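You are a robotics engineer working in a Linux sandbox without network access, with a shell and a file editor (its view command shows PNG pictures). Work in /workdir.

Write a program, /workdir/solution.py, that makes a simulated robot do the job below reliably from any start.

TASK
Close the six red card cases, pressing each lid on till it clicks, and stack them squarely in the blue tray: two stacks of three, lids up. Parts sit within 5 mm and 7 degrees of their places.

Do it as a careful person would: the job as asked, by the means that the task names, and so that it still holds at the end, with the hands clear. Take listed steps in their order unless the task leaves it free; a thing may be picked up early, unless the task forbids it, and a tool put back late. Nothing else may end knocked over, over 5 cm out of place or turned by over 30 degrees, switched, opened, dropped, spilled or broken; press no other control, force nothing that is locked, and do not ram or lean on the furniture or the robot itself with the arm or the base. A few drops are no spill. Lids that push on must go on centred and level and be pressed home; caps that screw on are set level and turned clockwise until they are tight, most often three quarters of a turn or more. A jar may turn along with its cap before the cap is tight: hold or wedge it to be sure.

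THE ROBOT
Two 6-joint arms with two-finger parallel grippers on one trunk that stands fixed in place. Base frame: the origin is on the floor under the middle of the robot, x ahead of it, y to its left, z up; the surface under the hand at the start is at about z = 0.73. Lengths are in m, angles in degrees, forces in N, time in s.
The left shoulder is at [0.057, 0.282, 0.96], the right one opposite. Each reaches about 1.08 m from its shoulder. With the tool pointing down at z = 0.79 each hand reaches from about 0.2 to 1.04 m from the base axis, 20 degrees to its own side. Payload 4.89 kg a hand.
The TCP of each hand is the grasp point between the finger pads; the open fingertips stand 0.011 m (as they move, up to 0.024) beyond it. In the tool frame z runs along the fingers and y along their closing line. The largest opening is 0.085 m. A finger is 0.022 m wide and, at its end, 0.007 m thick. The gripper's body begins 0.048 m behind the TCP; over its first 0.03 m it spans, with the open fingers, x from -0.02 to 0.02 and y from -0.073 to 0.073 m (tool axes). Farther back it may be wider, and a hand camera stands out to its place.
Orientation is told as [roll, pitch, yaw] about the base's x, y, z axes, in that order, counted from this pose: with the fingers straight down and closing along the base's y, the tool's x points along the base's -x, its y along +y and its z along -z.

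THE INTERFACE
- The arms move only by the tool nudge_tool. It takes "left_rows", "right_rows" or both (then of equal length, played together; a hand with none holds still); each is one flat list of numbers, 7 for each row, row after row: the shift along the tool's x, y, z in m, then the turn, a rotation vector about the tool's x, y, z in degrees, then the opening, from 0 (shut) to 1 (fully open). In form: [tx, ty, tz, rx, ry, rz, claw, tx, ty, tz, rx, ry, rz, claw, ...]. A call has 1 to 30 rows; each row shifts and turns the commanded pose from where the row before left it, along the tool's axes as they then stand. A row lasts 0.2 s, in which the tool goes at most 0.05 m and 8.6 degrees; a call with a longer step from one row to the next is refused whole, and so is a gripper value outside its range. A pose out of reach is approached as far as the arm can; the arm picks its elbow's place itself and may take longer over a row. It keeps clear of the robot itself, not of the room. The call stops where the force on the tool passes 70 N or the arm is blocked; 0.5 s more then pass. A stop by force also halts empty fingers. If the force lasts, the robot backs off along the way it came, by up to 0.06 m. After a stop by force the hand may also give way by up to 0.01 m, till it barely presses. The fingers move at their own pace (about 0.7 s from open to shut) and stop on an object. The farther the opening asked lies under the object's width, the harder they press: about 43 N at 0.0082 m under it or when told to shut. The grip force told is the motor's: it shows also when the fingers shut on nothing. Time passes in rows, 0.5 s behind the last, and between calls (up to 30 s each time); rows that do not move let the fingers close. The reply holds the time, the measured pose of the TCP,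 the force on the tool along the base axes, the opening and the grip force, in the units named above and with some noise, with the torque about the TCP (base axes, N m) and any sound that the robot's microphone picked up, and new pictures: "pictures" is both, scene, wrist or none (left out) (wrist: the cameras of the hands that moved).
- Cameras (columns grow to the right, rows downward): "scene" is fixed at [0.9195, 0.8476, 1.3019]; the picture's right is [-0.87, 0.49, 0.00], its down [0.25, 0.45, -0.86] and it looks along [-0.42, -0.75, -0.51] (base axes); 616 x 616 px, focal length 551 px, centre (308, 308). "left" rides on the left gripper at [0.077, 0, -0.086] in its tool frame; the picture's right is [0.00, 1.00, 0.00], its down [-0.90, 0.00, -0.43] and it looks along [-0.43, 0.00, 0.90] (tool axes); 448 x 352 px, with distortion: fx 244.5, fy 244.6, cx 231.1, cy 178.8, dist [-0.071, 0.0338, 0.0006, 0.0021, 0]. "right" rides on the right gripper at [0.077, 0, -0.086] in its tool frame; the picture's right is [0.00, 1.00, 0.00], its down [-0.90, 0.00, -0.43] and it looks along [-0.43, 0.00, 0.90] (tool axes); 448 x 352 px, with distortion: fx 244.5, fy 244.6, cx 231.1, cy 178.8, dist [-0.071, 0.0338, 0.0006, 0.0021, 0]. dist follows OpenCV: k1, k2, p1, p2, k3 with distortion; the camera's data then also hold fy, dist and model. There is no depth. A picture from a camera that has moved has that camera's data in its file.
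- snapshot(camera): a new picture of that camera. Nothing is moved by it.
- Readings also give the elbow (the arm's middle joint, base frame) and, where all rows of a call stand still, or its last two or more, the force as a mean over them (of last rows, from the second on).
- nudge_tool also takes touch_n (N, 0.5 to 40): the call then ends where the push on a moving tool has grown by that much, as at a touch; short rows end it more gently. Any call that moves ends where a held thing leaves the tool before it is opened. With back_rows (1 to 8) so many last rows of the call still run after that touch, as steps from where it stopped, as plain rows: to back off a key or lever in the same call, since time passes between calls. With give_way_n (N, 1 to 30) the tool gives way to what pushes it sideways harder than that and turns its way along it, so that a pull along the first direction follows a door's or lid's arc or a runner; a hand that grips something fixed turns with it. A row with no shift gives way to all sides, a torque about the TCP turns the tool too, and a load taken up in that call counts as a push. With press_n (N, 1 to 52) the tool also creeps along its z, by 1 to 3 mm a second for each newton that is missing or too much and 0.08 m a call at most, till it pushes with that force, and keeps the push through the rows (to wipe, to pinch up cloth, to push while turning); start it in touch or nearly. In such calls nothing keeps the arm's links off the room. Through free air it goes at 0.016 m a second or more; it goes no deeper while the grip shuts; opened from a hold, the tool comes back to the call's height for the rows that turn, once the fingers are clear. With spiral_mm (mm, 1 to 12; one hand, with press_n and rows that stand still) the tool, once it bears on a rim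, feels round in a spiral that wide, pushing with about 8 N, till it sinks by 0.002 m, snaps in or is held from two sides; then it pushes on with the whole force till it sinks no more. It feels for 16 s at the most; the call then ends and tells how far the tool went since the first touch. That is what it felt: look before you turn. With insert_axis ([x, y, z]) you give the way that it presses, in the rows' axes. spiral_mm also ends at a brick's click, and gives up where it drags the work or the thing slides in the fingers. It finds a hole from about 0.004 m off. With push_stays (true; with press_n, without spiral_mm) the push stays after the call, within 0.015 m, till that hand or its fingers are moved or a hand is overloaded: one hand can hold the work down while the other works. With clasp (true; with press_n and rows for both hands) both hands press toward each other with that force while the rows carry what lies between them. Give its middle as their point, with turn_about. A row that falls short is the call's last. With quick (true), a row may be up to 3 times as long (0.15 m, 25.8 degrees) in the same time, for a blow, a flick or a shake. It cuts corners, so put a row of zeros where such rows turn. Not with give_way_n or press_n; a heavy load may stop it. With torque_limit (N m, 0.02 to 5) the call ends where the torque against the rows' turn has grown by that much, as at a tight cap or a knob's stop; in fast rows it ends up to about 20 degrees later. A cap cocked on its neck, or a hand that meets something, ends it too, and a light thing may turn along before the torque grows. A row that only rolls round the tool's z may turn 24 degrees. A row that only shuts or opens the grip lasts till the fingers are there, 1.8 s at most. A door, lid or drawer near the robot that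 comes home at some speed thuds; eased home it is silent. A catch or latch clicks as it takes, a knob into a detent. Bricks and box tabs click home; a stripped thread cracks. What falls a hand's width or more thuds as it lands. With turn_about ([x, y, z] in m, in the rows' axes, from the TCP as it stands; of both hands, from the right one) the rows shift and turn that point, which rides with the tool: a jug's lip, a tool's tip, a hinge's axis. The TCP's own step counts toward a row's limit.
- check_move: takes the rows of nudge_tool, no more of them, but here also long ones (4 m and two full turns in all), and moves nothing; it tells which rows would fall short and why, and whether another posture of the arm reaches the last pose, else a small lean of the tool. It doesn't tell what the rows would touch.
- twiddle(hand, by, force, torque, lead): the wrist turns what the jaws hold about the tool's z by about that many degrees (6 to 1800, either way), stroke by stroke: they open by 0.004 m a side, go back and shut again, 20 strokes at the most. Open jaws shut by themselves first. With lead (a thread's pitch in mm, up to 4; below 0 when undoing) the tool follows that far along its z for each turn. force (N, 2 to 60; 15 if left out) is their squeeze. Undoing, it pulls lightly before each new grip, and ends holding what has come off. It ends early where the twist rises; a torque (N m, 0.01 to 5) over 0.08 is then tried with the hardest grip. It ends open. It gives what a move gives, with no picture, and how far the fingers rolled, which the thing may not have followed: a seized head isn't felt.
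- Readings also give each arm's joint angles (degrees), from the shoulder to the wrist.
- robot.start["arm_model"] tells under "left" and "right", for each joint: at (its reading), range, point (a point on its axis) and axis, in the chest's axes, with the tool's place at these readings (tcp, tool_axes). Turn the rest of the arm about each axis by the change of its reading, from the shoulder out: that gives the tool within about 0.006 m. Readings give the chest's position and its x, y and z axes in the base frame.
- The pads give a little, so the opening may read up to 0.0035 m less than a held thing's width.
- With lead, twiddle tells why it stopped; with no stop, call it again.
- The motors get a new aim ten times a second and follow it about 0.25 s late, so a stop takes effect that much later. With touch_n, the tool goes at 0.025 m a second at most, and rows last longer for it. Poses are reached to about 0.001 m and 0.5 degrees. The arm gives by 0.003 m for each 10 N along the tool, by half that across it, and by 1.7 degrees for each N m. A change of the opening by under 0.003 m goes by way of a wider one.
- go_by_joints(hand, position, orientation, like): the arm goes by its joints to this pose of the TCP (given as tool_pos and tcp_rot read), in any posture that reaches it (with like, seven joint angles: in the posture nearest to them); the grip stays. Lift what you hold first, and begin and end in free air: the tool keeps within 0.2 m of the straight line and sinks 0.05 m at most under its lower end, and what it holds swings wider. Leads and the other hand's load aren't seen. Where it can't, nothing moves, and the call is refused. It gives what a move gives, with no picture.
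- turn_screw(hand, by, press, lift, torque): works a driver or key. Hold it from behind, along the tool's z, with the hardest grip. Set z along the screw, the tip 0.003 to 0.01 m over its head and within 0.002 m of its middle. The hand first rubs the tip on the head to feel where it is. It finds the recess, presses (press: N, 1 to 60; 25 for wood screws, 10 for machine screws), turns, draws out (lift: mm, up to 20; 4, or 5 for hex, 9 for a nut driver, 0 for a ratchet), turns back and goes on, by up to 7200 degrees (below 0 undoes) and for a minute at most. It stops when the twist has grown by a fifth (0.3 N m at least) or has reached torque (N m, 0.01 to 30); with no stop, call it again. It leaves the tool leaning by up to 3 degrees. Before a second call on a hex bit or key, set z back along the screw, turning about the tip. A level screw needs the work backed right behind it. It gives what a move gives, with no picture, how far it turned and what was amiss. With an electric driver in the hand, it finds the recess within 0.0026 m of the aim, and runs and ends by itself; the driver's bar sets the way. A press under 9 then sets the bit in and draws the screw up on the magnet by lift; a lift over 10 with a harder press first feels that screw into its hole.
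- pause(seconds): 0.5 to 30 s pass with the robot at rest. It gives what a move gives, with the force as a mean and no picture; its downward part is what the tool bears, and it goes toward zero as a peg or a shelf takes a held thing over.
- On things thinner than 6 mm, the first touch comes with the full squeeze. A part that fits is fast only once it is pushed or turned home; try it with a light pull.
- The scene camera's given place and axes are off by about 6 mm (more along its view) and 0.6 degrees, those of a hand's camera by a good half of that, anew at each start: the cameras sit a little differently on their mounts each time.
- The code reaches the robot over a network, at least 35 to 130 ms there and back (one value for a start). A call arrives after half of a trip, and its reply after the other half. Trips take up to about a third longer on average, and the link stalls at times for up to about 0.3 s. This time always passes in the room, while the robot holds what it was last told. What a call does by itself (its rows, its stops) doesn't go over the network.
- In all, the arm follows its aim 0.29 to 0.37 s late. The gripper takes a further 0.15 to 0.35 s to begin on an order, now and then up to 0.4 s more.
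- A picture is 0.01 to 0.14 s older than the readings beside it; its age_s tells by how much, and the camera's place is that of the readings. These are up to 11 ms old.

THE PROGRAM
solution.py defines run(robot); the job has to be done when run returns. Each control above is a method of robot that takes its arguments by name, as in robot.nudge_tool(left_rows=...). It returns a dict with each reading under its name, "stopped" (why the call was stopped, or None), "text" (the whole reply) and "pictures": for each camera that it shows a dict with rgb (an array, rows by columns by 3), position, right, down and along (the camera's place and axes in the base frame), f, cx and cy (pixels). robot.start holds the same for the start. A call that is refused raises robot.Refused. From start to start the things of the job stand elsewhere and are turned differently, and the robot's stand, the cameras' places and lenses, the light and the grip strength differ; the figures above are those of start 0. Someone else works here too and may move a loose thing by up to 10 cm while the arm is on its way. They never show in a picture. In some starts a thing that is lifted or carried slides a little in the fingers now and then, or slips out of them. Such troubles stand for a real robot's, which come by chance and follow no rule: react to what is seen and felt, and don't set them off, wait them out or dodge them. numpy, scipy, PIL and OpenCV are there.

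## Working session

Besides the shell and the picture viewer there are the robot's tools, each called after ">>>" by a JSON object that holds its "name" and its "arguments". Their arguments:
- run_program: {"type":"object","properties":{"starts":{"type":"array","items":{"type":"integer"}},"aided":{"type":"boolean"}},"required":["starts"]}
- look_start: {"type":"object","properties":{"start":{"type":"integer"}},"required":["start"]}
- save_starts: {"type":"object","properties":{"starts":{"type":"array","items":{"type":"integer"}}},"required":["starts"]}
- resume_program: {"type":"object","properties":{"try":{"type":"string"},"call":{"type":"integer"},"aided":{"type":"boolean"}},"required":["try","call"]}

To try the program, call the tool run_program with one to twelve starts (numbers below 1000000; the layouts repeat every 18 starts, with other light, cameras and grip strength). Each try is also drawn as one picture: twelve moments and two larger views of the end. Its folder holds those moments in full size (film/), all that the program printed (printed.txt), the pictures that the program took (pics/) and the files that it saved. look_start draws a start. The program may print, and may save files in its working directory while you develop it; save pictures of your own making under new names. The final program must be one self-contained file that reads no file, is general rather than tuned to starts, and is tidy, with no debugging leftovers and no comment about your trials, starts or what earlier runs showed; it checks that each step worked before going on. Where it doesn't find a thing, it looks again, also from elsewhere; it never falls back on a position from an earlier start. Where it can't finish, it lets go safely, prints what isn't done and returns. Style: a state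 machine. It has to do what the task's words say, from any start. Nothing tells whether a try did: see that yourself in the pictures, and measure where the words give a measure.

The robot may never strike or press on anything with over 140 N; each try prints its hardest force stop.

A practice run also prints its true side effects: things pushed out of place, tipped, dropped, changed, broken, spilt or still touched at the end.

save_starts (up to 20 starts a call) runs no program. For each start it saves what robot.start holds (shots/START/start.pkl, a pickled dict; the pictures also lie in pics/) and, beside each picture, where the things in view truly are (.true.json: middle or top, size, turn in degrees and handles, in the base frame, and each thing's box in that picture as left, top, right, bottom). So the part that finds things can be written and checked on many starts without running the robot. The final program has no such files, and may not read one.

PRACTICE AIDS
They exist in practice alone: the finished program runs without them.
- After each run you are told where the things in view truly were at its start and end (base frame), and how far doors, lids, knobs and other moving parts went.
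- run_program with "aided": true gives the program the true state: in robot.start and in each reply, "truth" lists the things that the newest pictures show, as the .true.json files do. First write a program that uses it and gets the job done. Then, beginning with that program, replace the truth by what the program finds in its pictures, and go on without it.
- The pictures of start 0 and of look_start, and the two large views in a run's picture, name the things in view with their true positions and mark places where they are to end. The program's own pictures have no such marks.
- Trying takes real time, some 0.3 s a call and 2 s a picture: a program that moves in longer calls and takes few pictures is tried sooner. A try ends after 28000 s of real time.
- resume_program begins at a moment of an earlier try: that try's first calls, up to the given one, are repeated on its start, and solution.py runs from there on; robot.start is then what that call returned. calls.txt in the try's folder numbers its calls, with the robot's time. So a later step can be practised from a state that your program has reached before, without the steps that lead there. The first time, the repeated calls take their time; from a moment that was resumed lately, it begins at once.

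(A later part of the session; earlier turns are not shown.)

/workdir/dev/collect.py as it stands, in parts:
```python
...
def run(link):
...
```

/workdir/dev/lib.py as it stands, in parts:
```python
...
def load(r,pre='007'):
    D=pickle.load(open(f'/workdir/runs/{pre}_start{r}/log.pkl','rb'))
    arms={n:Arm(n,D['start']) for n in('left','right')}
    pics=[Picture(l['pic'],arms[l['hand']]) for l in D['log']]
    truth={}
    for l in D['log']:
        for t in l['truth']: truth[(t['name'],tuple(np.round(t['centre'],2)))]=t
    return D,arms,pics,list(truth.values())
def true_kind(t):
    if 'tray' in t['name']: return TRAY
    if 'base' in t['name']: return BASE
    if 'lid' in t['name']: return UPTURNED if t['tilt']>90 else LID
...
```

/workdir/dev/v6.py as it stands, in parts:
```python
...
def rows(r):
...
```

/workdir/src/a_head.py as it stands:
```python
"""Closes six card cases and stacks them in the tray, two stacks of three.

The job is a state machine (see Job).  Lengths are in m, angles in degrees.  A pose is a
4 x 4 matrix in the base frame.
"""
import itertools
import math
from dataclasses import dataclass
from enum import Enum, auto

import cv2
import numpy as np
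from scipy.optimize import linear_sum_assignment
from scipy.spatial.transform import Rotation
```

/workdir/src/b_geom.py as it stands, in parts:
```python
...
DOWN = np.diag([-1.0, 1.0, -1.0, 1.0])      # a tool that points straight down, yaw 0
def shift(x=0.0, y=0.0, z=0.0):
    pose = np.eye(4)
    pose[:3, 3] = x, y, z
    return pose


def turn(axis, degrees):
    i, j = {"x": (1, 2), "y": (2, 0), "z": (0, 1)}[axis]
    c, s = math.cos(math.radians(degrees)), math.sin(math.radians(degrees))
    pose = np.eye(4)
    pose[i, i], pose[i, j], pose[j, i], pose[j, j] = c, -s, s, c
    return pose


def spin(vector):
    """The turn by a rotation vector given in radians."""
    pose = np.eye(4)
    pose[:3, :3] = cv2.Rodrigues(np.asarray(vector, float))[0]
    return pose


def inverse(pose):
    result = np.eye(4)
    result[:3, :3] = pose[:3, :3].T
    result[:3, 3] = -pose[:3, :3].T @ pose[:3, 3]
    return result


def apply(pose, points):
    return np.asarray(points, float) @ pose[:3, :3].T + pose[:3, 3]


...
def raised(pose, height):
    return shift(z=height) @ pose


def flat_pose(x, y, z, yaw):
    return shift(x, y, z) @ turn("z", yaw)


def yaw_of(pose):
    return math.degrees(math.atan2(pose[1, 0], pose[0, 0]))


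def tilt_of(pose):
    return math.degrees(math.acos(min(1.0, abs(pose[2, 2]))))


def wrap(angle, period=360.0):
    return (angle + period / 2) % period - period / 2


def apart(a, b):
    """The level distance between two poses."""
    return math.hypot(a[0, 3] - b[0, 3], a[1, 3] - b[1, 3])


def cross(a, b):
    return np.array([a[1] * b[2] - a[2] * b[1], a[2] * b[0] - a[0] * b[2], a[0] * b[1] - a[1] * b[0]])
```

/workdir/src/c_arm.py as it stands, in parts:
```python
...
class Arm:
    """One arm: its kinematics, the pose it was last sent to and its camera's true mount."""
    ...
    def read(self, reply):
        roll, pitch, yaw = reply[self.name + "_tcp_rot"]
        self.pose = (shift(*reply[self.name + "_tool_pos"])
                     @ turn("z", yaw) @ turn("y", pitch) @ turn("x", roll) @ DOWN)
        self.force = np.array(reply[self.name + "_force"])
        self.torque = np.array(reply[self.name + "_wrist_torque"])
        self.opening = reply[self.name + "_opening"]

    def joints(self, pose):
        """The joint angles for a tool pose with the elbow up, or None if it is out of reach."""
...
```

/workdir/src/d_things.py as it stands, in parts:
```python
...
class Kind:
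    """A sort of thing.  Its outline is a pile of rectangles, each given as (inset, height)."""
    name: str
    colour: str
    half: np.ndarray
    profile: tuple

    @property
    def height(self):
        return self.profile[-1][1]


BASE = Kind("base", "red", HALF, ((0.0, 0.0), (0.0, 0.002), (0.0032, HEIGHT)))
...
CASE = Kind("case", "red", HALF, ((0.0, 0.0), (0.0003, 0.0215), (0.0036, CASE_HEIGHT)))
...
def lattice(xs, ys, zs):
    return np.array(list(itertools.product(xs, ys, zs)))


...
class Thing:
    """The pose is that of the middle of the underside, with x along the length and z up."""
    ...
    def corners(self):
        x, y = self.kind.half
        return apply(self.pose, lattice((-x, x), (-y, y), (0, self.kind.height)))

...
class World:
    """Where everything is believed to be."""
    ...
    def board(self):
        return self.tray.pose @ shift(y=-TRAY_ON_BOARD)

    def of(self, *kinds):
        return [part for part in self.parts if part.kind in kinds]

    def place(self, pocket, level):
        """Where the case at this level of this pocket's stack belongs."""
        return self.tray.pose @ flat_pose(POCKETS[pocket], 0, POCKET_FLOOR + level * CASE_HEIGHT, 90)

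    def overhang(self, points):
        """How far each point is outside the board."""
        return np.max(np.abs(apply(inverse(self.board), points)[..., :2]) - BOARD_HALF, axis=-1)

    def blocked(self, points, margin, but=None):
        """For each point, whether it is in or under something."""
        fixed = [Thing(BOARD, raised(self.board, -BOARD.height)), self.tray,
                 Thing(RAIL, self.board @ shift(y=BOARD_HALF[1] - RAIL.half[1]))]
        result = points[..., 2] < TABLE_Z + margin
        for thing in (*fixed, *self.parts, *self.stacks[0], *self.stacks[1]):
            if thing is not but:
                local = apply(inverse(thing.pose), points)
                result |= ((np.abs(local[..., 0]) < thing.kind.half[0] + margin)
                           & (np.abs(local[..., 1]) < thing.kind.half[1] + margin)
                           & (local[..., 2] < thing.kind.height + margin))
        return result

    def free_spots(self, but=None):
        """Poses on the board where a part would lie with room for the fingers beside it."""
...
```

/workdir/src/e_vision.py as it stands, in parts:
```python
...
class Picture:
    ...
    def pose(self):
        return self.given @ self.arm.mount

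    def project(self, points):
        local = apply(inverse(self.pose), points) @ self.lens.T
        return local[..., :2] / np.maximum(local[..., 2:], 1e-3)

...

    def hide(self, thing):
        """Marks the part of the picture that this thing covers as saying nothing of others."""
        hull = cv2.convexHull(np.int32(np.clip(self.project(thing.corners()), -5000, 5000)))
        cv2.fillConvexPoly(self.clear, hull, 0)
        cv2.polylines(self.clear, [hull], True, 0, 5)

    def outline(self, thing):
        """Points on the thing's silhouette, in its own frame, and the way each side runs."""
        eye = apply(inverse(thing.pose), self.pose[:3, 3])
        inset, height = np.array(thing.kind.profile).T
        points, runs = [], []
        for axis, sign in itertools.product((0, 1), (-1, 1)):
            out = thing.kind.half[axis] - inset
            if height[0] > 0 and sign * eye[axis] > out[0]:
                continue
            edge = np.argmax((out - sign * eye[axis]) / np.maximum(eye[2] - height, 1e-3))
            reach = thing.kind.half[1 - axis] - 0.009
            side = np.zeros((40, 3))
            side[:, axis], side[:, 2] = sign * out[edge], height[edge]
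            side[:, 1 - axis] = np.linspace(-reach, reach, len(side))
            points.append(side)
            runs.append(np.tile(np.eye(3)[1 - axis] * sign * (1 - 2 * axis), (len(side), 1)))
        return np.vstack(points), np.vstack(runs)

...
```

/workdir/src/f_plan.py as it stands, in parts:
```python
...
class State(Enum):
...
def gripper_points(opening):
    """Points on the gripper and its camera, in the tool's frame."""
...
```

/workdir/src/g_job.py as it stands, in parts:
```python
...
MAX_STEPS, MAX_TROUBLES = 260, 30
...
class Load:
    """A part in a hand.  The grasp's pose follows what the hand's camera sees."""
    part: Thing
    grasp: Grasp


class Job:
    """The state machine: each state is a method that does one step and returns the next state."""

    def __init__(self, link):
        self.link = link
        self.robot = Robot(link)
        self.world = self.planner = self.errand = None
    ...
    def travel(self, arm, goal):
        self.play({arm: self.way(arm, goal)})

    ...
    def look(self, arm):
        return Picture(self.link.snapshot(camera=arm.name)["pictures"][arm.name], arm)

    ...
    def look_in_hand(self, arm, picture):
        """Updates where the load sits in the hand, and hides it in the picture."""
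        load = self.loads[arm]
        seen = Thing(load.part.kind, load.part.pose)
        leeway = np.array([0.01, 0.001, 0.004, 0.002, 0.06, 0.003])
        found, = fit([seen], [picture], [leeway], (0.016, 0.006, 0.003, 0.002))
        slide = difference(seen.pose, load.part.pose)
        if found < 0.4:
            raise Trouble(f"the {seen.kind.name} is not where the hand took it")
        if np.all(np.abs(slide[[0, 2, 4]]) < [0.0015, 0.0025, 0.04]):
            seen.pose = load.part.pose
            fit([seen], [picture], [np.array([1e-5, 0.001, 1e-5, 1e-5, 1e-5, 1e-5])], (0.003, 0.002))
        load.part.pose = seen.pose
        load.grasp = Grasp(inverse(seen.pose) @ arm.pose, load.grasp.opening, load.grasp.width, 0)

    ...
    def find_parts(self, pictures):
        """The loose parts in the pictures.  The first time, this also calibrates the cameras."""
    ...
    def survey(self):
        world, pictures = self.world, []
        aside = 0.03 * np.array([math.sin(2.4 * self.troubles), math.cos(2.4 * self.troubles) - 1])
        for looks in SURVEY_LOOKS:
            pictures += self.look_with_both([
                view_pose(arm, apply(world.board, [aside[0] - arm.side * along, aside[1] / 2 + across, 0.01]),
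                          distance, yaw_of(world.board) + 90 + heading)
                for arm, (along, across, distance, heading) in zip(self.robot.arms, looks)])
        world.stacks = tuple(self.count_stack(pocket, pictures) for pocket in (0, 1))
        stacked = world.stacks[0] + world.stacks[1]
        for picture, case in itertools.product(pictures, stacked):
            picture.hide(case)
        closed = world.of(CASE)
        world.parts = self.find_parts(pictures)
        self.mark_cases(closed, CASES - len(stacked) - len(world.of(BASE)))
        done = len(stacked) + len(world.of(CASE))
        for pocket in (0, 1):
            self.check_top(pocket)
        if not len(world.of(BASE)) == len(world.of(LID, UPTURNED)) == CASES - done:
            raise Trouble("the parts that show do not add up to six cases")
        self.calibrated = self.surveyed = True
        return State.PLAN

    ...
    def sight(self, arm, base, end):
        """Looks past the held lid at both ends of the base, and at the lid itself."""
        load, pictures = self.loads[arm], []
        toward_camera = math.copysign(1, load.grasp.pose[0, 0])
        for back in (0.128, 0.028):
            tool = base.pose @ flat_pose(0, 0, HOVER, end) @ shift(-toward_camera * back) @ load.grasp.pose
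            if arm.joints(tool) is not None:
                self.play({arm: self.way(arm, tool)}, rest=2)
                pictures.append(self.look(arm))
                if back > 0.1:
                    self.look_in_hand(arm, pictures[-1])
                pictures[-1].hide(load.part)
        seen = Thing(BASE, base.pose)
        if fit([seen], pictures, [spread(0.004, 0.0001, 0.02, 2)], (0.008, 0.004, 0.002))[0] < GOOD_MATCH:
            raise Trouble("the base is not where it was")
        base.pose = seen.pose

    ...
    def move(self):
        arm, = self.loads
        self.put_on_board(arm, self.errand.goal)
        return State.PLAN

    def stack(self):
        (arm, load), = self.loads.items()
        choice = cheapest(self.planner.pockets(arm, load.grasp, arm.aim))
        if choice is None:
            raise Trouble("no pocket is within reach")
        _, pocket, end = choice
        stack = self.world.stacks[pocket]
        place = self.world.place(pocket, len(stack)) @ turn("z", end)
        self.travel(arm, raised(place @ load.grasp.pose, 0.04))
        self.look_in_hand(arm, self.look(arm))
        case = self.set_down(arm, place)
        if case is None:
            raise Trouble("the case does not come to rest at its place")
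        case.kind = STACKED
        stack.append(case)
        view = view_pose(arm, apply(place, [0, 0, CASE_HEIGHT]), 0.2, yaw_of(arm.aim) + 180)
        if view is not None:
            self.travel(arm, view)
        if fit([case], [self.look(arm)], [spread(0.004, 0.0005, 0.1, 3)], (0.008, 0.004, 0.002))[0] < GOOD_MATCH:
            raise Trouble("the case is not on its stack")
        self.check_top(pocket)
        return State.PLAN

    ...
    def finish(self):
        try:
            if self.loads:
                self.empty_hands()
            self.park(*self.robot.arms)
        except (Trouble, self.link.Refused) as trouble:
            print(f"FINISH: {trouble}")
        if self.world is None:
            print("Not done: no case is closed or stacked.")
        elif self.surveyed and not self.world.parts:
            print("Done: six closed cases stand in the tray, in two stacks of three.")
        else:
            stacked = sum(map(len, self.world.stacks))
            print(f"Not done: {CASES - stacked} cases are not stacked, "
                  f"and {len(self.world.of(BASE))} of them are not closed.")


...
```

```bash
cd /workdir; cat > dev/fake.py <<'EOF'
exec(open('/workdir/dev/lib.py').read())
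import json,time
np.set_printoptions(precision=3,suppress=True,linewidth=160)
def layout(s):
    T={}
    for c in('scene','left','right'):
        for t in json.load(open(f'/workdir/shots/{s}/pics/000_{c}.true.json'))['things']: T[(t['name'],tuple(t['centre']))]=t
    import os
    if os.path.exists('/workdir/dev/layouts.pkl'):
        L=pickle.load(open('/workdir/dev/layouts.pkl','rb'))
        if s in L: return L[s]
    return list(T.values())
class Fake:
    class Refused(Exception): pass
    def __init__(s,n,seed=0,trouble=0.0,move=None):
        s.start=pickle.load(open(f'/workdir/shots/{n%18}/start.pkl','rb')); s.rng=np.random.default_rng(seed); s.trouble=trouble
        T=layout(n%18); s.t=0; s.calls=0; s.pics=0; s.notes=[]
        b=[t for t in T if 'board' in t['name']][0]
        M=np.eye(4) if move is None else shift(*move[:2])@shift(*b['centre'][:2])@turn('z',move[2])@shift(*-np.array(b['centre'][:2]))
        s.w=World(Thing(TRAY,M@flat_pose(*b['centre'][:2],BOARD_Z,b['yaw'])@shift(y=.04)))
        for t in T:
            if 'case' in t['name']:
                k=true_kind(t); tilt=abs(wrap(t['tilt'],180)); P=M@flat_pose(*t['centre'],t['yaw'])
                if tilt:
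                    loc=apply(inverse(s.w.board),P[:3,3])[:2]; ax=np.argmax(np.abs(loc)-BOARD_HALF); d=s.w.board[:3,ax]*np.sign(loc[ax])
                    R=spin(np.radians(tilt)*np.cross([0,0,1],d)); P[:3,:3]=R[:3,:3]@P[:3,:3]
                s.w.parts.append(Thing(k,P@shift(z=-.011)))
        s.arms={h:Arm(h,s.start) for h in('left','right')}
        for a in s.arms.values():
            a.held=None; a.true_mount=shift(*s.rng.normal(0,.003,3))@spin(s.rng.normal(0,.005,3)); a.f=np.zeros(3); a.tq=np.zeros(3)
    def note(s,m): s.notes.append(m)
    def support(s,part):
        top=BOARD_Z if s.w.overhang(part.pose[:3,3])<0 else TABLE_Z; rim=None
        pts=apply(part.pose,lattice(np.linspace(-.062,.062,9),np.linspace(-.0395,.0395,7),[0]))
        loc=apply(inverse(s.w.tray.pose),pts)
        if ((abs(loc[:,0])<.106)&(abs(loc[:,1])<.0705)).any():
            top=BOARD_Z+(.004 if ((abs(abs(loc[:,0])-.058)<.043)&(abs(loc[:,1])<.0655)).all() else .014)
        for o in s.w.parts:
            if o is part or any(a.held and a.held[0] is o for a in s.arms.values()) or o.pose[2,3]>part.pose[2,3]+.001: continue
            loc=apply(inverse(o.pose),pts)
            if (np.abs(loc[:,:2])<HALF).all(1).any():
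                z=o.pose[2,3]+o.kind.height
                if part.kind is LID and o.kind is BASE:
                    if (np.abs(loc[:,:2])<np.array([.062,.0395])+.0009).all(): z=o.pose[2,3]+.004; rim=o
                if z>top: top=z
        return top,rim
    def nudge_tool(s,touch_n=None,**rows):
        s.calls+=1; stopped=None; heard=''
        R={h[:-5]:np.array(v).reshape(-1,7) for h,v in rows.items()}
        assert len({len(v) for v in R.values()})==1
        for v in R.values():
            assert len(v)<=30 and np.linalg.norm(v[:,:3],axis=1).max()<=.05 and np.linalg.norm(v[:,3:6],axis=1).max()<=8.6 and 0<=v[:,6].min()<=v[:,6].max()<=1,v
        for i in range(len(v)):
            s.t+=.2
            for h,v in R.items():
                a=s.arms[h]; r=v[i]; sub=10 if touch_n else 2
                for k in range(sub):
                    if k==0: P0=a.aim
                    a.aim=P0@shift(*r[:3]*(k+1)/sub)@spin(np.radians(r[3:6])*(k+1)/sub); a.pose=a.aim; a.f=np.zeros(3); a.tq=np.zeros(3); pen=0
                    if a.held:
                        part,rel=a.held; part.pose=a.pose@rel
                        if part.kind in(LID,UPTURNED) and part.pose[2,2]<-0.0:
                            part.kind=LID if part.kind is UPTURNED else UPTURNED
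                            for o in s.arms.values():
                                if o.held and o.held[0] is part: o.held=(part,o.held[1]@TURN_OVER)
                            part.pose=part.pose@TURN_OVER
                        top,base=s.support(part); pen=top-part.pose[2,3]
                        if pen>0.0002 and tilt_of(part.pose)<20:
                            a.pose=raised(a.aim,pen); part.pose=raised(part.pose,pen); a.f[2]=pen/.0003
                            for o in s.w.of(BASE):
                                if apart(o.pose,part.pose)<.01: c=o.pose[:3,3]-part.pose[:3,3]; c[2]=0; c=c/np.linalg.norm(c)*.05; a.tq=np.cross(c,a.f)
                            if base is not None and pen>.0025:
                                heard='heard: snap'; s.w.parts.remove(base); part.kind=CASE; part.pose=raised(part.pose,base.pose[2,3]-part.pose[2,3]); a.held=(part,inverse(a.pose)@part.pose)
                            if pen>.008: s.note(f'RAM {pen:.3f}')
                    hit=s.w.blocked(apply(a.pose,gripper_points(max(a.opening,.002))),-.0003,a.held[0] if a.held else s.pinched(a)).any()
                    if hit and not touch_n: s.note(f'COLLISION {h} {a.pose[:3,3]}')
                    if touch_n and (hit or a.f[2]>touch_n): stopped='the force on the tool changed by as much as was asked'; a.aim=a.pose; break
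                lo,hi=a.low.copy(),a.high.copy(); a.low=lo-[4,4,8,4,8,4]; a.high=hi+[4,4,4,4,8,4]
                if a.joints(a.pose) is None: s.note(f'SHORT {h} {a.pose[:3,3]}')
                a.low,a.high=lo,hi
                s.fingers(a,r[6]*.085)
                if a.held and np.linalg.norm(r[:3])>.02 and s.rng.random()<s.trouble*.02:
                    part,rel=a.held
                    if s.rng.random()<.5: a.held=(part,rel@shift(s.rng.normal(0,.005))); s.note('slide')
                    else: a.held=None; a.opening=0; s.settle(part); s.note('slip'); stopped=f'({h} hand): it left the tool'
            if len(R)==2 or True:
                L,Rr=s.arms.values()
                d=np.linalg.norm(apply(L.pose,gripper_points(.085))[:,None]-apply(Rr.pose,gripper_points(.085))[None],axis=2).min() if np.linalg.norm(L.pose[:3,3]-Rr.pose[:3,3])<.35 else 1
                if d<.006: s.note(f'HANDS {d:.3f}')
            if stopped: break
        if s.rng.random()<s.trouble*.01:
            loose=[p for p in s.w.parts if p.lies_flat]
            if loose:
                p=loose[s.rng.integers(len(loose))]; sp=[q for q in s.w.free_spots(p) if .02<apart(q,p.pose)<.1]
                if sp and not any(np.linalg.norm(a.pose[:3,3]-p.pose[:3,3])<.15 for a in s.arms.values()): p.pose=sp[s.rng.integers(len(sp))]; s.note('moved')
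        s.t+=.75
        rep=dict(stopped=stopped,text=heard,time=round(s.t,1))
        for h,a in s.arms.items():
            rep[h+'_tool_pos']=a.pose[:3,3]; rep[h+'_tcp_rot']=Rotation.from_matrix((a.pose@DOWN)[:3,:3]).as_euler('xyz',degrees=True)
            rep[h+'_force']=a.f; rep[h+'_wrist_torque']=a.tq; rep[h+'_opening']=a.opening
        return rep
    def pinched(s,a):
        for p in s.w.parts:
            loc=apply(inverse(p.pose),a.pose[:3,3])
            if a.opening<.03 and p.kind in(BASE,UPTURNED) and (np.abs(loc[:2])<HALF+.02).all() and loc[2]<.07: return p
    def settle(s,part):
        part.pose=flat_pose(*part.pose[:3,3],yaw_of(part.pose)); top,_=s.support(part)
        if part.pose[2,3]-top>.004: s.note(f'DROP {part.pose[2,3]-top:.3f}')
        part.pose[2,3]=top
    def fingers(s,a,want):
        if a.held:
            if want>a.opening:
                part=a.held[0]; a.held=None; a.opening=want
                if not any(o.held and o.held[0] is part for o in s.arms.values()): s.settle(part)
            return
        if want<a.opening-.001 and want<.001:
            tip=apply(a.pose,[0,0,.01])
            for p in s.w.parts:
                loc=apply(inverse(p.pose),tip); rel=inverse(a.pose)@p.pose
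                if not -.005<loc[2]<p.kind.height+.002: continue
                if a.opening>.08 and abs(loc[0])<.06 and abs(loc[1])<.003 and abs(rel[1,1])>.99:
                    if abs(rel[1,3])>.002 or abs(rel[1,0])>.03: s.note(f'OFF {rel[1,3]:.4f} {rel[1,0]:.3f}')
                    rel=spin(np.cross(rel[:3,1],[0,np.sign(rel[1,1]),0]))@rel; rel[1,3]=0; a.held=(p,rel); a.opening=.0798; return
                if a.opening<.03 and p.kind in(BASE,UPTURNED) and abs(np.max(np.abs(loc[:2])-HALF)+.003)<.006: a.held=(p,rel); a.opening=.001; return
        a.opening=want
    def snapshot(s,camera):
        s.pics+=1; a=s.arms[camera]; C=np.eye(4); al=np.array([-.43,0,.9]); al/=np.linalg.norm(al)
        C[:3,:3]=np.column_stack([[0,1,0],np.cross(al,[0,1,0]),al]); C[:3,3]=.077,0,-.086; G=a.pose@C; W=inverse(G@a.true_mount); eye=(G@a.true_mount)[:3,3]
        Z=2; im=np.full((352*Z,448*Z,3),(100,130,110),np.uint8)
        def pr(P):
            Q=apply(W,P)
            if (Q[:,2]<.01).all(): return None
            if (Q[:,2]<.01).any():
                Q=np.array([q for q in Q if q[2]>=.01]+[p+(q-p)*(.01-p[2])/(q[2]-p[2]) for p in Q for q in Q if p[2]<.01<q[2]])
            return cv2.convexHull(np.float32((Q[:,:2]/Q[:,2:]*244.5+[231.1,178.8])*Z-.5))
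        def fill(h,c,clip=None):
            if h is None: return
            if clip is not None:
                ar,h=cv2.intersectConvexConvex(h,clip)
                if h is None: return
            cv2.fillConvexPoly(im,np.int32(np.round(h*16)),c,cv2.LINE_8,4)
        def rect(th,ins,z): x,y=th.kind.half-ins-.0001; return apply(th.pose,lattice((-x,x),(-y,y),[z]))
        fill(pr(rect(Thing(BOARD,s.w.board),0,0)),(140,140,140)); fill(pr(s.w.tray.corners()),(90,130,200))
        for th in sorted(s.w.parts,key=lambda t:(round(t.pose[2,3],2),-np.linalg.norm(t.pose[:3,3]-eye))):
            if apply(inverse(th.pose),eye)[2]<0 and th.kind in(LID,UPTURNED): th=Thing(LID if th.kind is UPTURNED else UPTURNED,th.pose@TURN_OVER)
            fill(pr(np.vstack([rect(th,*p) for p in th.kind.profile])),(70,8,8))
            if th.kind in(LID,CASE): fill(pr(rect(th,*th.kind.profile[-1])),(190,45,45))
            else:
                rim=pr(rect(th,.004,HEIGHT))
                if rim is None: continue
                fill(pr(rect(th,.004,.002)),(180,40,40),rim)
                if th.kind is BASE: fill(pr(apply(th.pose,lattice((DIVIDER-.0005,DIVIDER+.0005),(-.036,.036),(.002,.022)))),(50,5,5),rim)
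        im=cv2.resize(im,(448,352),interpolation=cv2.INTER_AREA)
        return dict(pictures={camera:dict(rgb=im,position=G[:3,3],right=G[:3,0],down=G[:3,1],along=G[:3,2],f=244.5,cx=231.1,cy=178.8)})
    def result(s):
        ok=0
        for pk in(0,1):
            for l in range(3):
                P=s.w.place(pk,l); ok+=any(p.kind is CASE and np.linalg.norm(p.pose[:3,3]-P[:3,3])<.003 for p in s.w.parts)
        return ok
def trial(n,verbose=False,**kw):
    f=Fake(n,**kw)
    if len(f.w.parts)!=12: print(n,'incomplete layout',len(f.w.parts)); return
    seq=[]; t0=time.time(); job=Job(f)
    orig=job.pick
    def pick():
        e=job.errand; g=e.grasp
        seq.append(f"{e.then.name[0]}{e.arm.name[0]}{e.part.kind.name[0] if e.then is State.MOVE else ''}{int(round(tilt_of(g.pose))) or ''}{'w' if g.width<.01 else ''}")
        if verbose: print(seq[-1],e.part.pose[:3,3],round(e.cost,1),None if e.goal is None else e.goal[:3,3],f.notes[-2:])
        return orig()
    job.pick=pick; job.run()
    print(n,'OK' if f.result()==6 else 'FAIL',f'{f.t:.0f}s calls {f.calls} pics {f.pics} cpu {time.time()-t0:.0f}',' '.join(seq),f.notes[:6],flush=True)
    return f,job
if __name__=='__main__':
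    for n in sys.argv[1:]: trial(int(n),len(sys.argv)==2)
EOF
OMP_NUM_THREADS=1 python3 dev/fake.py 0
```

```text
Hr32 [ 0.703 -0.357  0.742] -15.3 None []
Hl32 [0.817 0.365 0.742] -15.5 None ['COLLISION right [ 0.629 -0.082  0.921]', 'COLLISION right [ 0.622 -0.096  0.924]']
Cr [ 0.818 -0.195  0.742] 0.1 None ['COLLISION left [0.629 0.092 0.921]', 'COLLISION left [0.622 0.106 0.924]']
Mrb [0.568 0.108 0.742] -18.5 [0.588 0.085 0.742] ['COLLISION left [0.629 0.092 0.921]', 'COLLISION left [0.622 0.106 0.924]']
Cl [0.703 0.208 0.742] 1.6 None ['COLLISION left [0.629 0.092 0.921]', 'COLLISION left [0.622 0.106 0.924]']
Mlb [ 0.585 -0.038  0.742] -17.8 [0.703 0.165 0.742] ['COLLISION left [0.629 0.092 0.921]', 'COLLISION left [0.622 0.106 0.924]']
Cl [ 0.575 -0.18   0.742] 2.5 None ['COLLISION left [0.629 0.092 0.921]', 'COLLISION left [0.622 0.106 0.924]']
Mrb [ 0.559 -0.425  0.742] -18.5 [ 0.588 -0.295  0.742] ['COLLISION left [0.629 0.092 0.921]', 'COLLISION left [0.622 0.106 0.924]']
Cl [0.588 0.44  0.742] 7.5 None ['COLLISION left [0.629 0.092 0.921]', 'COLLISION left [0.622 0.106 0.924]']
Sl [0.703 0.165 0.742] 2.3 None ['COLLISION left [0.629 0.092 0.921]', 'COLLISION left [0.622 0.106 0.924]']
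Sr [ 0.704 -0.198  0.742] 2.8 None ['COLLISION left [0.629 0.092 0.921]', 'COLLISION left [0.622 0.106 0.924]']
Sr [0.588 0.085 0.742] 2.7 None ['COLLISION left [0.629 0.092 0.921]', 'COLLISION left [0.622 0.106 0.924]']
Sr [0.752 0.064 0.771] 1.0 None ['COLLISION left [0.629 0.092 0.921]', 'COLLISION left [0.622 0.106 0.924]']
Sr [0.751 0.064 0.771] 1.0 None ['COLLISION left [0.629 0.092 0.921]', 'COLLISION left [0.622 0.106 0.924]']
Sr [ 0.816 -0.355  0.742] 3.6 None ['COLLISION left [0.629 0.092 0.921]', 'COLLISION left [0.622 0.106 0.924]']
Sr [ 0.753 -0.053  0.771] 0.4 None ['COLLISION left [0.629 0.092 0.921]', 'COLLISION left [0.622 0.106 0.924]']
STACK: the case is not on its stack
SURVEY: the parts that show do not add up to six cases
SURVEY: the parts that show do not add up to six cases
SURVEY: the parts that show do not add up to six cases
SURVEY: the parts that show do not add up to six cases
SURVEY: the parts that show do not add up to six cases
SURVEY: the parts that show do not add up to six cases
SURVEY: the parts that show do not add up to six cases
SURVEY: the parts that show do not add up to six cases
SURVEY: the parts that show do not add up to six cases
SURVEY: the parts that show do not add up to six cases
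SURVEY: the parts that show do not add up to six cases
SURVEY: the parts that show do not add up to six cases
SURVEY: the parts that show do not add up to six cases
SURVEY: the parts that show do not add up to six cases
SURVEY: the parts that show do not add up to six cases
SURVEY: the parts that show do not add up to six cases
SURVEY: the parts that show do not add up to six cases
SURVEY: the parts that show do not add up to six cases
SURVEY: the parts that show do not add up to six cases
SURVEY: the parts that show do not add up to six cases
SURVEY: the parts that show do not add up to six cases
SURVEY: the parts that show do not add up to six cases
SURVEY: the parts that show do not add up to six cases
SURVEY: the parts that show do not add up to six cases
SURVEY: the parts that show do not add up to six cases
SURVEY: the parts that show do not add up to six cases
SURVEY: the parts that show do not add up to six cases
SURVEY: the parts that show do not add up to six cases
SURVEY: the parts that show do not add up to six cases
SURVEY: the parts that show do not add up to six cases
Not done: 6 cases are not stacked, and 0 of them are not closed.
0 FAIL 864s calls 411 pics 293 cpu 94 Hr32 Hl32 Cr Mrb Cl Mlb Cl Mrb Cl Sl Sr Sr Sr Sr Sr Sr ['COLLISION right [ 0.658 -0.032  0.905]', 'COLLISION right [ 0.649 -0.048  0.91 ]', 'COLLISION right [ 0.639 -0.065  0.916]', 'COLLISION right [ 0.629 -0.082  0.921]', 'COLLISION right [ 0.622 -0.096  0.924]', 'COLLISION left [0.658 0.042 0.905]']/workdir/dev/fake.py:71: RuntimeWarning: invalid value encountered in divide
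  if apart(o.pose,part.pose)<.01: c=o.pose[:3,3]-part.pose[:3,3]; c[2]=0; c=c/np.linalg.norm(c)*.05; a.tq=np.cross(c,a.f)
```

```bash
cd /workdir; python3 - <<'EOF'
s=open('src/e_vision.py').read()
a=s.index("    def hide(self"); b=s.index("    def outline")
s=s[:a]+'''    def without(self, things):
        """The picture with the places that these things cover marked as saying nothing."""
        picture = copy.copy(self)
        picture.clear = self.clear.copy()
        for thing in things:
            if apply(inverse(self.pose), thing.corners())[:, 2].min() > 0.01:
                hull = cv2.convexHull(np.int32(self.project(thing.corners())))
                cv2.fillConvexPoly(picture.clear, hull, 0)
                cv2.polylines(picture.clear, [hull], True, 0, 3)
        return picture

'''+s[b:]
open('src/e_vision.py','w').write(s)
s=open('src/a_head.py').read().replace("import itertools","import copy\nimport itertools"); open('src/a_head.py','w').write(s)
s=open('src/d_things.py').read()
s=s.replace('''    def of(self, *kinds):''','''    @property
    def stacked(self):
        return self.stacks[0] + self.stacks[1]

    def of(self, *kinds):''').replace("*self.stacks[0], *self.stacks[1])","*self.stacked)")
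open('src/d_things.py','w').write(s)
s=open('src/g_job.py').read()
s=s.replace('''        """Updates where the load sits in the hand, and hides it in the picture."""
        load = self.loads[arm]
''','''        """Updates where the load sits in the hand.  Its end has to show against something not red."""
        load = self.loads[arm]
        picture = picture.without(self.world.parts + self.world.stacked)
''')
s=s.replace('''        stacked = world.stacks[0] + world.stacks[1]
        for picture, case in itertools.product(pictures, stacked):
            picture.hide(case)
        closed = world.of(CASE)
        world.parts = self.find_parts(pictures)
''','''        stacked, closed = world.stacked, world.of(CASE)
        world.parts = self.find_parts([picture.without(stacked) for picture in pictures])
''')
s=s.replace('''                pictures.append(self.look(arm))
                if back > 0.1:
                    self.look_in_hand(arm, pictures[-1])
                pictures[-1].hide(load.part)
''','''                picture = self.look(arm)
                if back > 0.1:
                    self.look_in_hand(arm, picture)
                pictures.append(picture.without([load.part]))
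''')
s=s.replace('''        self.travel(arm, raised(place @ load.grasp.pose, 0.04))
        self.look_in_hand(arm, self.look(arm))
''','''        beyond = raised(place @ shift(0.025 * load.camera_end) @ load.grasp.pose, 0.04)
        if arm.joints(beyond) is not None:
            self.travel(arm, beyond)
            self.look_in_hand(arm, self.look(arm))
''')
s=s.replace('''        toward_camera = math.copysign(1, load.grasp.pose[0, 0])
''','').replace("shift(-toward_camera * back)","shift(-load.camera_end * back)")
s=s.replace('''    grasp: Grasp


class Job''','''    grasp: Grasp

    @property
    def camera_end(self):
        """The end of the part that the hand's camera is over: 1 or -1."""
        return math.copysign(1, self.grasp.pose[0, 0])


class Job''')
s=s.replace("sum(map(len, self.world.stacks))","len(self.world.stacked)")
open('src/g_job.py','w').write(s)
s=open('dev/fake.py').read()
s=s.replace("hit=s.w.blocked(apply(a.pose,gripper_points(max(a.opening,.002))),-.0003,a.held[0] if a.held else s.pinched(a)).any()",
"keep=s.w.parts; s.w.parts=[p for p in keep if not any(o.held and o.held[0] is p for o in s.arms.values())]; hit=s.w.blocked(apply(a.pose,gripper_points(max(a.opening,.002))),-.0003,s.pinched(a)).any(); s.w.parts=keep")
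s=s.replace("c=c/np.linalg.norm(c)*.05","c=c/(np.linalg.norm(c)+1e-9)*.05").replace(",f.notes[-2:])",")")
s=s.replace("f=Fake(n,**kw)","global MAX_TROUBLES\n    MAX_TROUBLES=5 if not kw.get('trouble') else 30\n    f=Fake(n,**kw)")
open('dev/fake.py','w').write(s)
EOF
OMP_NUM_THREADS=1 python3 dev/fake.py 0
```

```text
Hr32 [ 0.703 -0.357  0.742] -15.3 None
Hl32 [0.817 0.365 0.742] -15.5 None
Cr [ 0.818 -0.195  0.742] 0.1 None
Mrb [0.568 0.108 0.742] -18.5 [0.588 0.085 0.742]
Cl [0.703 0.208 0.742] 1.6 None
Mlb [ 0.585 -0.038  0.742] -17.8 [0.703 0.165 0.742]
Cl [ 0.575 -0.18   0.742] 2.5 None
Mrb [ 0.559 -0.425  0.742] -18.5 [ 0.588 -0.295  0.742]
Cl [0.588 0.44  0.742] 7.5 None
Sl [0.703 0.165 0.742] 2.3 None
Sr [ 0.704 -0.198  0.742] 2.8 None
Sr [0.588 0.085 0.742] 2.7 None
Sr [ 0.816 -0.355  0.742] 3.6 None
Sl [0.703 0.367 0.742] 3.3 None
Sr [ 0.588 -0.295  0.742] 3.1 None
Done: six closed cases stand in the tray, in two stacks of three.
0 OK 404s calls 226 pics 58 cpu 24 Hr32 Hl32 Cr Mrb Cl Mlb Cl Mrb Cl Sl Sr Sr Sr Sl Sr []
```

```bash
cd /workdir; cat > dev/rec.py <<'EOF'


import pickle as _pickle, traceback as _tb
class _Rec:
    def __init__(s, r): s.r=r; s.start=r.start; s.Refused=r.Refused; s.log=[]; s.state=''
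    def __getattr__(s, name):
        def call(**kw):
            try: rep=getattr(s.r,name)(**kw)
            except s.r.Refused as e:
                s.log.append((name,kw,str(e))); raise
            keep=dict(rep); keep['pictures']={c:dict(p,rgb=cv2.imencode('.png',p['rgb'])[1]) for c,p in (rep.get('pictures') or {}).items()}
            s.log.append((name,kw,keep)); return rep
        return call
def run(robot):
    rec=_Rec(robot)
    try: Job(rec).run()
    except Exception: print(_tb.format_exc()[-900:])
    finally: _pickle.dump(dict(start=robot.start,log=rec.log),open('rec.pkl','wb'))
EOF
cat > dev/build.sh <<'EOF'
cd /workdir; cat src/*.py > solution.py; if [ "$1" = rec ]; then cat dev/rec.py >> solution.py; fi; python3 -m py_compile solution.py; rm -rf __pycache__; wc -l solution.py
EOF
sed -i 's/^MAX_STEPS, MAX_TROUBLES = .*/MAX_STEPS, MAX_TROUBLES = 260, 5/' src/g_job.py; sh dev/build.sh rec
```

```text
1356 solution.py
```

>>> {"name": "run_program", "arguments": {"starts": [36,37,40,49], "aided": true}}

```text
start 36: the program ran to its end; ended at 150 s after 94 calls; force stops 0; side effects: none; picture: runs/008_start36/film.png
truly, at the start (base frame, m): red case base middle [0.568, 0.108, 0.753], turned -57.0 degrees; red case base middle [0.703, 0.367, 0.753], turned 87.0 degrees; red case base middle [0.585, -0.038, 0.753], turned 6.0 degrees; red case base middle [0.559, -0.425, 0.753], turned 82.0 degrees; red case base middle [0.704, -0.198, 0.753], turned 94.0 degrees; red case base middle [0.816, -0.355, 0.753], turned -88.0 degrees; red case lid middle [0.588, 0.44, 0.753], turned 108.0 degrees; red case lid middle [0.703, 0.208, 0.753], turned 92.0 degrees; red case lid middle [0.817, 0.365, 0.753], turned -88.0 degrees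; red case lid middle [0.575, -0.18, 0.753], turned 16.0 degrees; red case lid middle [0.703, -0.357, 0.753], turned -93.0 degrees; red case lid middle [0.818, -0.195, 0.753], turned 88.0 degrees; closing kit board middle [0.708, 0.005, 0.748], turned -90.0 degrees; stacking tray middle [0.748, 0.005, 0.749], turned -90.0 degrees
truly, at the end (base frame, m): red case base middle [0.568, 0.108, 0.753], turned -57.0 degrees; red case base middle [0.703, 0.367, 0.753], turned 87.0 degrees; red case base middle [0.585, -0.038, 0.753], turned 6.0 degrees; red case base middle [0.559, -0.425, 0.753], turned 82.0 degrees; red case base middle [0.704, -0.198, 0.753], turned 94.0 degrees; red case base middle [0.816, -0.355, 0.753], turned -88.0 degrees; red case lid middle [0.588, 0.44, 0.753], turned 108.0 degrees; red case lid middle [0.703, 0.208, 0.753], turned 92.0 degrees; red case lid middle [0.817, 0.365, 0.753], turned -88.0 degrees; red case lid middle [0.575, -0.18, 0.753], turned 16.0 degrees; red case lid middle [0.703, -0.357, 0.753], turned -93.0 degrees; red case lid middle [0.818, -0.195, 0.753], turned 88.0 degrees; reject base with a missing corner middle [0.42, 0.71, 0.861], turned 98.0 degrees; ribbed case lid middle [0.27, 0.74, 0.864], turned -7.0 degrees; card case middle [0.27, 0.74, 0.861], turned -7.0 degrees
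SURVEY: the parts that show do not add up to six cases
SURVEY: the parts that show do not add up to six cases
SURVEY: the parts that show do not add up to six cases
PICK: a finger came down on something
PICK: a finger came down on something
SURVEY: the parts that show do not add up to six cases
Not done: 6 cases are not stacked, and 5 of them are not closed.

start 37: the program ran to its end; ended at 437 s after 316 calls; force stops 0; side effects: none; picture: runs/008_start37/film.png
truly, at the start (base frame, m): red case base middle [0.532, 0.156, 0.753], turned 132.0 degrees; red case base middle [0.653, 0.467, 0.753], turned 87.0 degrees; red case base middle [0.766, 0.305, 0.753], turned -92.0 degrees; red case base middle [0.537, -0.194, 0.753], turned 109.0 degrees; red case base middle [0.654, -0.098, 0.753], turned 94.0 degrees; red case base middle [0.779, -0.344, 0.752], turned -84.0 degrees; red case lid middle [0.508, 0.456, 0.753], turned 79.0 degrees; red case lid middle [0.653, 0.308, 0.753], turned 92.0 degrees; red case lid middle [0.767, 0.465, 0.753], turned -88.0 degrees; red case lid middle [0.52, -0.012, 0.753], turned -61.0 degrees; red case lid middle [0.653, -0.257, 0.753], turned -93.0 degrees; red case lid middle [0.768, -0.095, 0.753], turned 88.0 degrees; stacking tray middle [0.698, 0.105, 0.749], turned -90.0 degrees; closing kit board middle [0.658, 0.105, 0.748], turned -90.0 degrees
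truly, at the end (base frame, m): red case base middle [0.532, 0.156, 0.753], turned 132.0 degrees; red case base middle [0.654, 0.468, 0.753], turned 87.0 degrees; red case base middle [0.765, 0.306, 0.753], turned -92.0 degrees; red case base middle [0.538, -0.194, 0.753], turned 109.0 degrees; red case base middle [0.654, -0.098, 0.753], turned 94.0 degrees; red case base middle [0.779, -0.344, 0.752], turned -84.0 degrees; red case lid middle [0.56, 0.325, 0.753], turned 90.0 degrees; red case lid middle [0.654, 0.468, 0.756], turned 87.0 degrees; red case lid middle [0.767, 0.465, 0.753], turned -88.0 degrees; red case lid middle [0.538, -0.194, 0.756], turned -71.0 degrees; red case lid middle [0.655, 0.307, 0.753], turned -91.0 degrees; red case lid middle [0.768, -0.095, 0.753], turned 88.0 degrees; reject base with a missing corner middle [0.37, 0.81, 0.861], turned 98.0 degrees
CLOSE: the base is not where it was
PICK: a finger came down on something
PICK: a finger came down on something
PICK: a finger came down on something
CLOSE: the lid does not go on
CLOSE: the base is not where it was
Not done: 6 cases are not stacked, and 4 of them are not closed.

start 40: the program ran to its end; ended at 101 s after 59 calls; force stops 0; side effects: batch lid is still touched; picture: runs/008_start40/film.png
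truly, at the start (base frame, m): red case base middle [0.573, 0.033, 0.753], turned -50.0 degrees; red case base middle [0.703, 0.417, 0.753], turned 87.0 degrees; red case base middle [0.816, 0.255, 0.753], turned -92.0 degrees; red case base middle [0.59, -0.307, 0.753], turned -93.0 degrees; red case base middle [0.704, -0.148, 0.753], turned 94.0 degrees; red case base middle [0.816, -0.305, 0.753], turned -88.0 degrees; red case lid middle [0.574, 0.333, 0.753], turned 160.0 degrees; red case lid middle [0.703, 0.258, 0.753], turned 92.0 degrees; red case lid middle [0.817, 0.415, 0.753], turned -88.0 degrees; red case lid middle [0.569, -0.147, 0.753], turned -53.0 degrees; red case lid middle [0.703, -0.307, 0.753], turned -93.0 degrees; red case lid middle [0.818, -0.145, 0.753], turned 88.0 degrees; stacking tray middle [0.748, 0.055, 0.749], turned -90.0 degrees; closing kit board middle [0.708, 0.055, 0.748], turned -90.0 degrees
truly, at the end (base frame, m): red case base middle [0.573, 0.033, 0.753], turned -50.0 degrees; red case base middle [0.703, 0.417, 0.753], turned 87.0 degrees; red case base middle [0.816, 0.255, 0.753], turned -92.0 degrees; red case base middle [0.59, -0.307, 0.753], turned -93.0 degrees; red case base middle [0.704, -0.148, 0.753], turned 94.0 degrees; red case base middle [0.816, -0.305, 0.753], turned -88.0 degrees; red case lid middle [0.574, 0.333, 0.753], turned 160.0 degrees; red case lid middle [0.703, 0.258, 0.753], turned 92.0 degrees; red case lid middle [0.817, 0.415, 0.753], turned -88.0 degrees; red case lid middle [0.569, -0.147, 0.753], turned -53.0 degrees; red case lid middle [0.666, 0.07, 0.86], turned 33.0 degrees; red case lid middle [0.818, -0.145, 0.753], turned 88.0 degrees; closing kit board middle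 [0.708, 0.055, 0.748], turned -90.0 degrees; stacking tray middle [0.748, 0.055, 0.749], turned -90.0 degrees
PICK: a finger came down on something
PICK: the upturned lid is not where it was
HAND_OVER: stopped in row 15 (right hand): the arm was blocked (forearm on something outside); the commanded pose is now the measured one
RECOVER: out of reach
RECOVER: out of reach
RECOVER: out of reach
FINISH: out of reach
Not done: 6 cases are not stacked, and 6 of them are not closed.

start 49: the program ran to its end; ended at 226 s after 140 calls; force stops 0; side effects: none; picture: runs/008_start49/film.png
truly, at the start (base frame, m): red case base middle [0.632, 0.198, 0.753], turned -107.0 degrees; red case base middle [0.753, 0.417, 0.753], turned 87.0 degrees; red case base middle [0.866, 0.255, 0.753], turned -92.0 degrees; red case base middle [0.64, -0.307, 0.753], turned -93.0 degrees; red case base middle [0.754, -0.148, 0.753], turned 94.0 degrees; red case base middle [0.866, -0.305, 0.753], turned -88.0 degrees; red case lid middle [0.627, 0.438, 0.753], turned -3.0 degrees; red case lid middle [0.753, 0.258, 0.753], turned 92.0 degrees; red case lid middle [0.867, 0.415, 0.753], turned -88.0 degrees; red case lid middle [0.639, -0.148, 0.753], turned -88.0 degrees; red case lid middle [0.753, -0.307, 0.753], turned -93.0 degrees; red case lid middle [0.868, -0.145, 0.753], turned 88.0 degrees; closing kit board middle [0.758, 0.055, 0.748], turned -90.0 degrees; stacking tray middle [0.798, 0.055, 0.749], turned -90.0 degrees
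truly, at the end (base frame, m): red case base middle [0.632, 0.198, 0.753], turned -107.0 degrees; red case base middle [0.753, 0.417, 0.753], turned 87.0 degrees; red case base middle [0.866, 0.255, 0.753], turned -92.0 degrees; red case base middle [0.64, -0.307, 0.753], turned -93.0 degrees; red case base middle [0.754, -0.148, 0.753], turned 94.0 degrees; red case base middle [0.866, -0.305, 0.753], turned -88.0 degrees; red case lid middle [0.627, 0.438, 0.753], turned -3.0 degrees; red case lid middle [0.752, 0.276, 0.753], turned 90.0 degrees; red case lid middle [0.864, 0.413, 0.753], turned -87.0 degrees; red case lid middle [0.639, -0.148, 0.753], turned -88.0 degrees; red case lid middle [0.66, 0.053, 0.753], turned -90.0 degrees; red case lid middle [0.868, -0.145, 0.753], turned 88.0 degrees
PICK: a finger came down on something
CLOSE: the base is not where it was
SURVEY: the parts that show do not add up to six cases
PICK: a finger came down on something
CLOSE: the base is not where it was
PICK: a finger came down on something
Not done: 6 cases are not stacked, and 6 of them are not closed.
```

```bash
cd /workdir; wc -l src/*; cp -r src /tmp/src008; cat > dev/rp.py <<'EOF'
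# replay a recorded try with the code that ran it; usage: rp.py RUN [from to]
import sys,pickle,re,inspect
def setup(run):
    code=open(f'/workdir/runs/{run}/solution.py').read().split('\nimport pickle as _pickle')[0]
    G={'__name__':'sol'}; import types; m=types.ModuleType('sol'); sys.modules['sol']=m; G=m.__dict__
    exec(compile(code,'sol','exec'),G); return G
class End(BaseException): pass
class Replay:
    class Refused(Exception): pass
    def __init__(s,run,hook=None):
        D=pickle.load(open(f'/workdir/runs/{run}/rec.pkl','rb')); s.start=D['start']; s.log=D['log']; s.i=0; s.hook=hook
    def get(s,i):
        import cv2
        rep=dict(s.log[i][2]); rep['pictures']={c:dict(p,rgb=cv2.imdecode(p['rgb'],1)) for c,p in rep['pictures'].items()}; return rep
    def __getattr__(s,name):
        def call(**kw):
            if s.i>=len(s.log): raise End
            n,k,rep=s.log[s.i]; assert n==name,(s.i,n,name)
            if isinstance(rep,str): s.i+=1; raise s.Refused(rep)
            rep=s.get(s.i); s.i+=1
            if s.hook: s.hook(s.i-1,name,kw,rep)
            return rep
        return call
def where():
    return '/'.join(f.function for f in inspect.stack(0)[::-1] if f.filename=='sol' and f.function not in('run','play','go','<listcomp>'))
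if __name__=='__main__':
    import numpy as np
    np.set_printoptions(precision=1,suppress=True,linewidth=200,floatmode='fixed')
    G=setup(sys.argv[1]); lo,hi=(int(sys.argv[2]),int(sys.argv[3])) if len(sys.argv)>2 else (0,0)
    def hook(i,name,kw,rep):
        if not lo<=i<=hi: return
        if name=='snapshot': print(i,where(),'pic',kw['camera']); return
        for a in job.robot.arms:
            if a.name+'_rows' in kw:
                p=np.array(rep[a.name+'_tool_pos'])*1000
                print(i,where(),a.name[0],len(kw[a.name+'_rows'])//7,'t',rep['time'],p,'err',p-a.aim[:3,3]*1000,'F',np.array(rep[a.name+'_force']),'T',[round(x,2) for x in rep[a.name+'_wrist_torque']],rep[a.name+'_opening'],re.sub('stopped in row|the commanded.*| hand|the force on the tool','',rep['stopped'] or '')[:60],*[l for l in rep['text'].split('\n') if l.startswith('heard')])
    link=Replay(sys.argv[1],hook); job=G['Job'](link)
    G['print']=lambda *a: print('   >>',link.i-1,*a)
    try: job.run()
    except End: pass
EOF
export OMP_NUM_THREADS=1; python3 dev/rp.py 008_start40 12 60 | grep -v survey
```

```text
   15 src/a_head.py
   70 src/b_geom.py
  177 src/c_arm.py
  106 src/d_things.py
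  271 src/e_vision.py
  234 src/f_plan.py
  465 src/g_job.py
 1338 total
15 pick/park r 10 t 23.2 [ 449.5 -420.7  998.7] err [-0.5 -0.7 -1.3] F [ 0.3 -1.1 -0.3] T [-0.01, 0.01, 0.01] 0.0849 
16 pick/travel l 22 t 28.3 [815.7 453.2 809.4] err [-0.3 -0.0  0.5] F [0.0 0.1 0.4] T [0.01, -0.01, -0.05] 0.0853 
17 pick/look pic left
18 pick l 2 t 29.5 [816.7 451.1 791.8] err [-0.2 -1.4 -0.1] F [-0.1 -0.4  0.5] T [-0.01, -0.06, 0.0] 0.0853 
19 pick/feel l 7 t 31.2 [817.1 451.9 773.4] err [ 0.2 -0.6 11.5] F [ 0.2 -0.3  0.5] T [0.01, 0.03, -0.02] 0.0853  6 (left):  changed by as much as was asked; 
   >> 19 PICK: a finger came down on something
20 recover/empty_hands l 2 t 32.3 [816.8 478.7 816.0] err [0.9 0.3 0.2] F [-0.6  0.0  0.3] T [-0.03, 0.0, 0.02] 0.0853 
33 pick/park l 10 t 52.9 [446.7 419.1 998.4] err [-3.3 -0.9 -1.6] F [ 0.1  0.5 -0.6] T [0.02, 0.02, -0.01] 0.0853 
34 pick/travel r 6 t 54.9 [ 699.3 -347.1  807.7] err [-2.5 -1.7 -1.2] F [-0.7  0.6  0.5] T [-0.01, 0.02, 0.02] 0.0849 
35 pick/look pic right
   >> 35 PICK: the upturned lid is not where it was
36 recover/empty_hands r 2 t 56.1 [ 699.3 -371.6  849.7] err [ 1.6  1.9 -0.4] F [ 0.0 -0.1  0.2] T [0.02, -0.01, -0.04] 0.0849 
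49 pick/park r 10 t 77.8 [ 452.7 -415.8  996.6] err [ 2.7  4.2 -3.4] F [-0.2 -0.6 -0.3] T [0.04, -0.01, 0.01] 0.0849 
50 pick/travel l 22 t 83.0 [ 706.3 -271.7  809.1] err [0.1 0.3 0.2] F [ 0.6 -0.3  0.5] T [0.0, 0.01, -0.02] 0.0853 
51 pick/look pic left
52 pick l 2 t 84.2 [ 706.1 -270.0  789.6] err [ 1.2 -0.5 -2.3] F [1.1 0.0 0.4] T [0.0, -0.03, 0.03] 0.0853 
53 pick/feel l 7 t 86.2 [ 706.7 -268.8  761.4] err [ 1.8  0.7 -0.5] F [-0.7  0.4 -0.1] T [0.06, -0.02, 0.0] 0.0853 
54 pick/take/grip l 1 t 88.1 [ 707.3 -269.7  762.0] err [ 1.9 -0.4  0.2] F [ 0.0 -0.6  0.8] T [0.0, 0.03, -0.01] 0.0802 
55 pick l 2 t 89.1 [ 705.9 -269.0  808.9] err [-0.1  0.4  0.1] F [-0.1  0.0 -0.1] T [-0.03, -0.03, 0.01] 0.0802 
56 hand_over/travel l 30 t 95.8 [671.3  64.9 898.2] err [1.4 2.1 0.8] F [ 0.3 -0.4  0.3] T [0.01, 0.03, -0.02] 0.0802 
57 hand_over/travel l 2 t 96.9 [670.1  75.4 901.0] err [1.5 0.8 1.0] F [ 0.7  0.1 -0.4] T [0.0, -0.01, 0.0] 0.0802 
58 hand_over/travel r 16 t 101.2 [582.2 -13.1 883.8] err [-12.9 -13.8  26.5] F [-0.6  0.1  0.1] T [-0.01, -0.01, 0.02] 0.0849  15 (right): the arm was blocked (forearm on something outsi
   >> 58 HAND_OVER: stopped in row 15 (right hand): the arm was blocked (forearm on something outside); the commanded pose is now the measured one
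   >> 58 RECOVER: out of reach
   >> 58 RECOVER: out of reach
   >> 58 RECOVER: out of reach
   >> 58 FINISH: out of reach
   >> 58 Not done: 6 cases are not stacked, and 6 of them are not closed.
```

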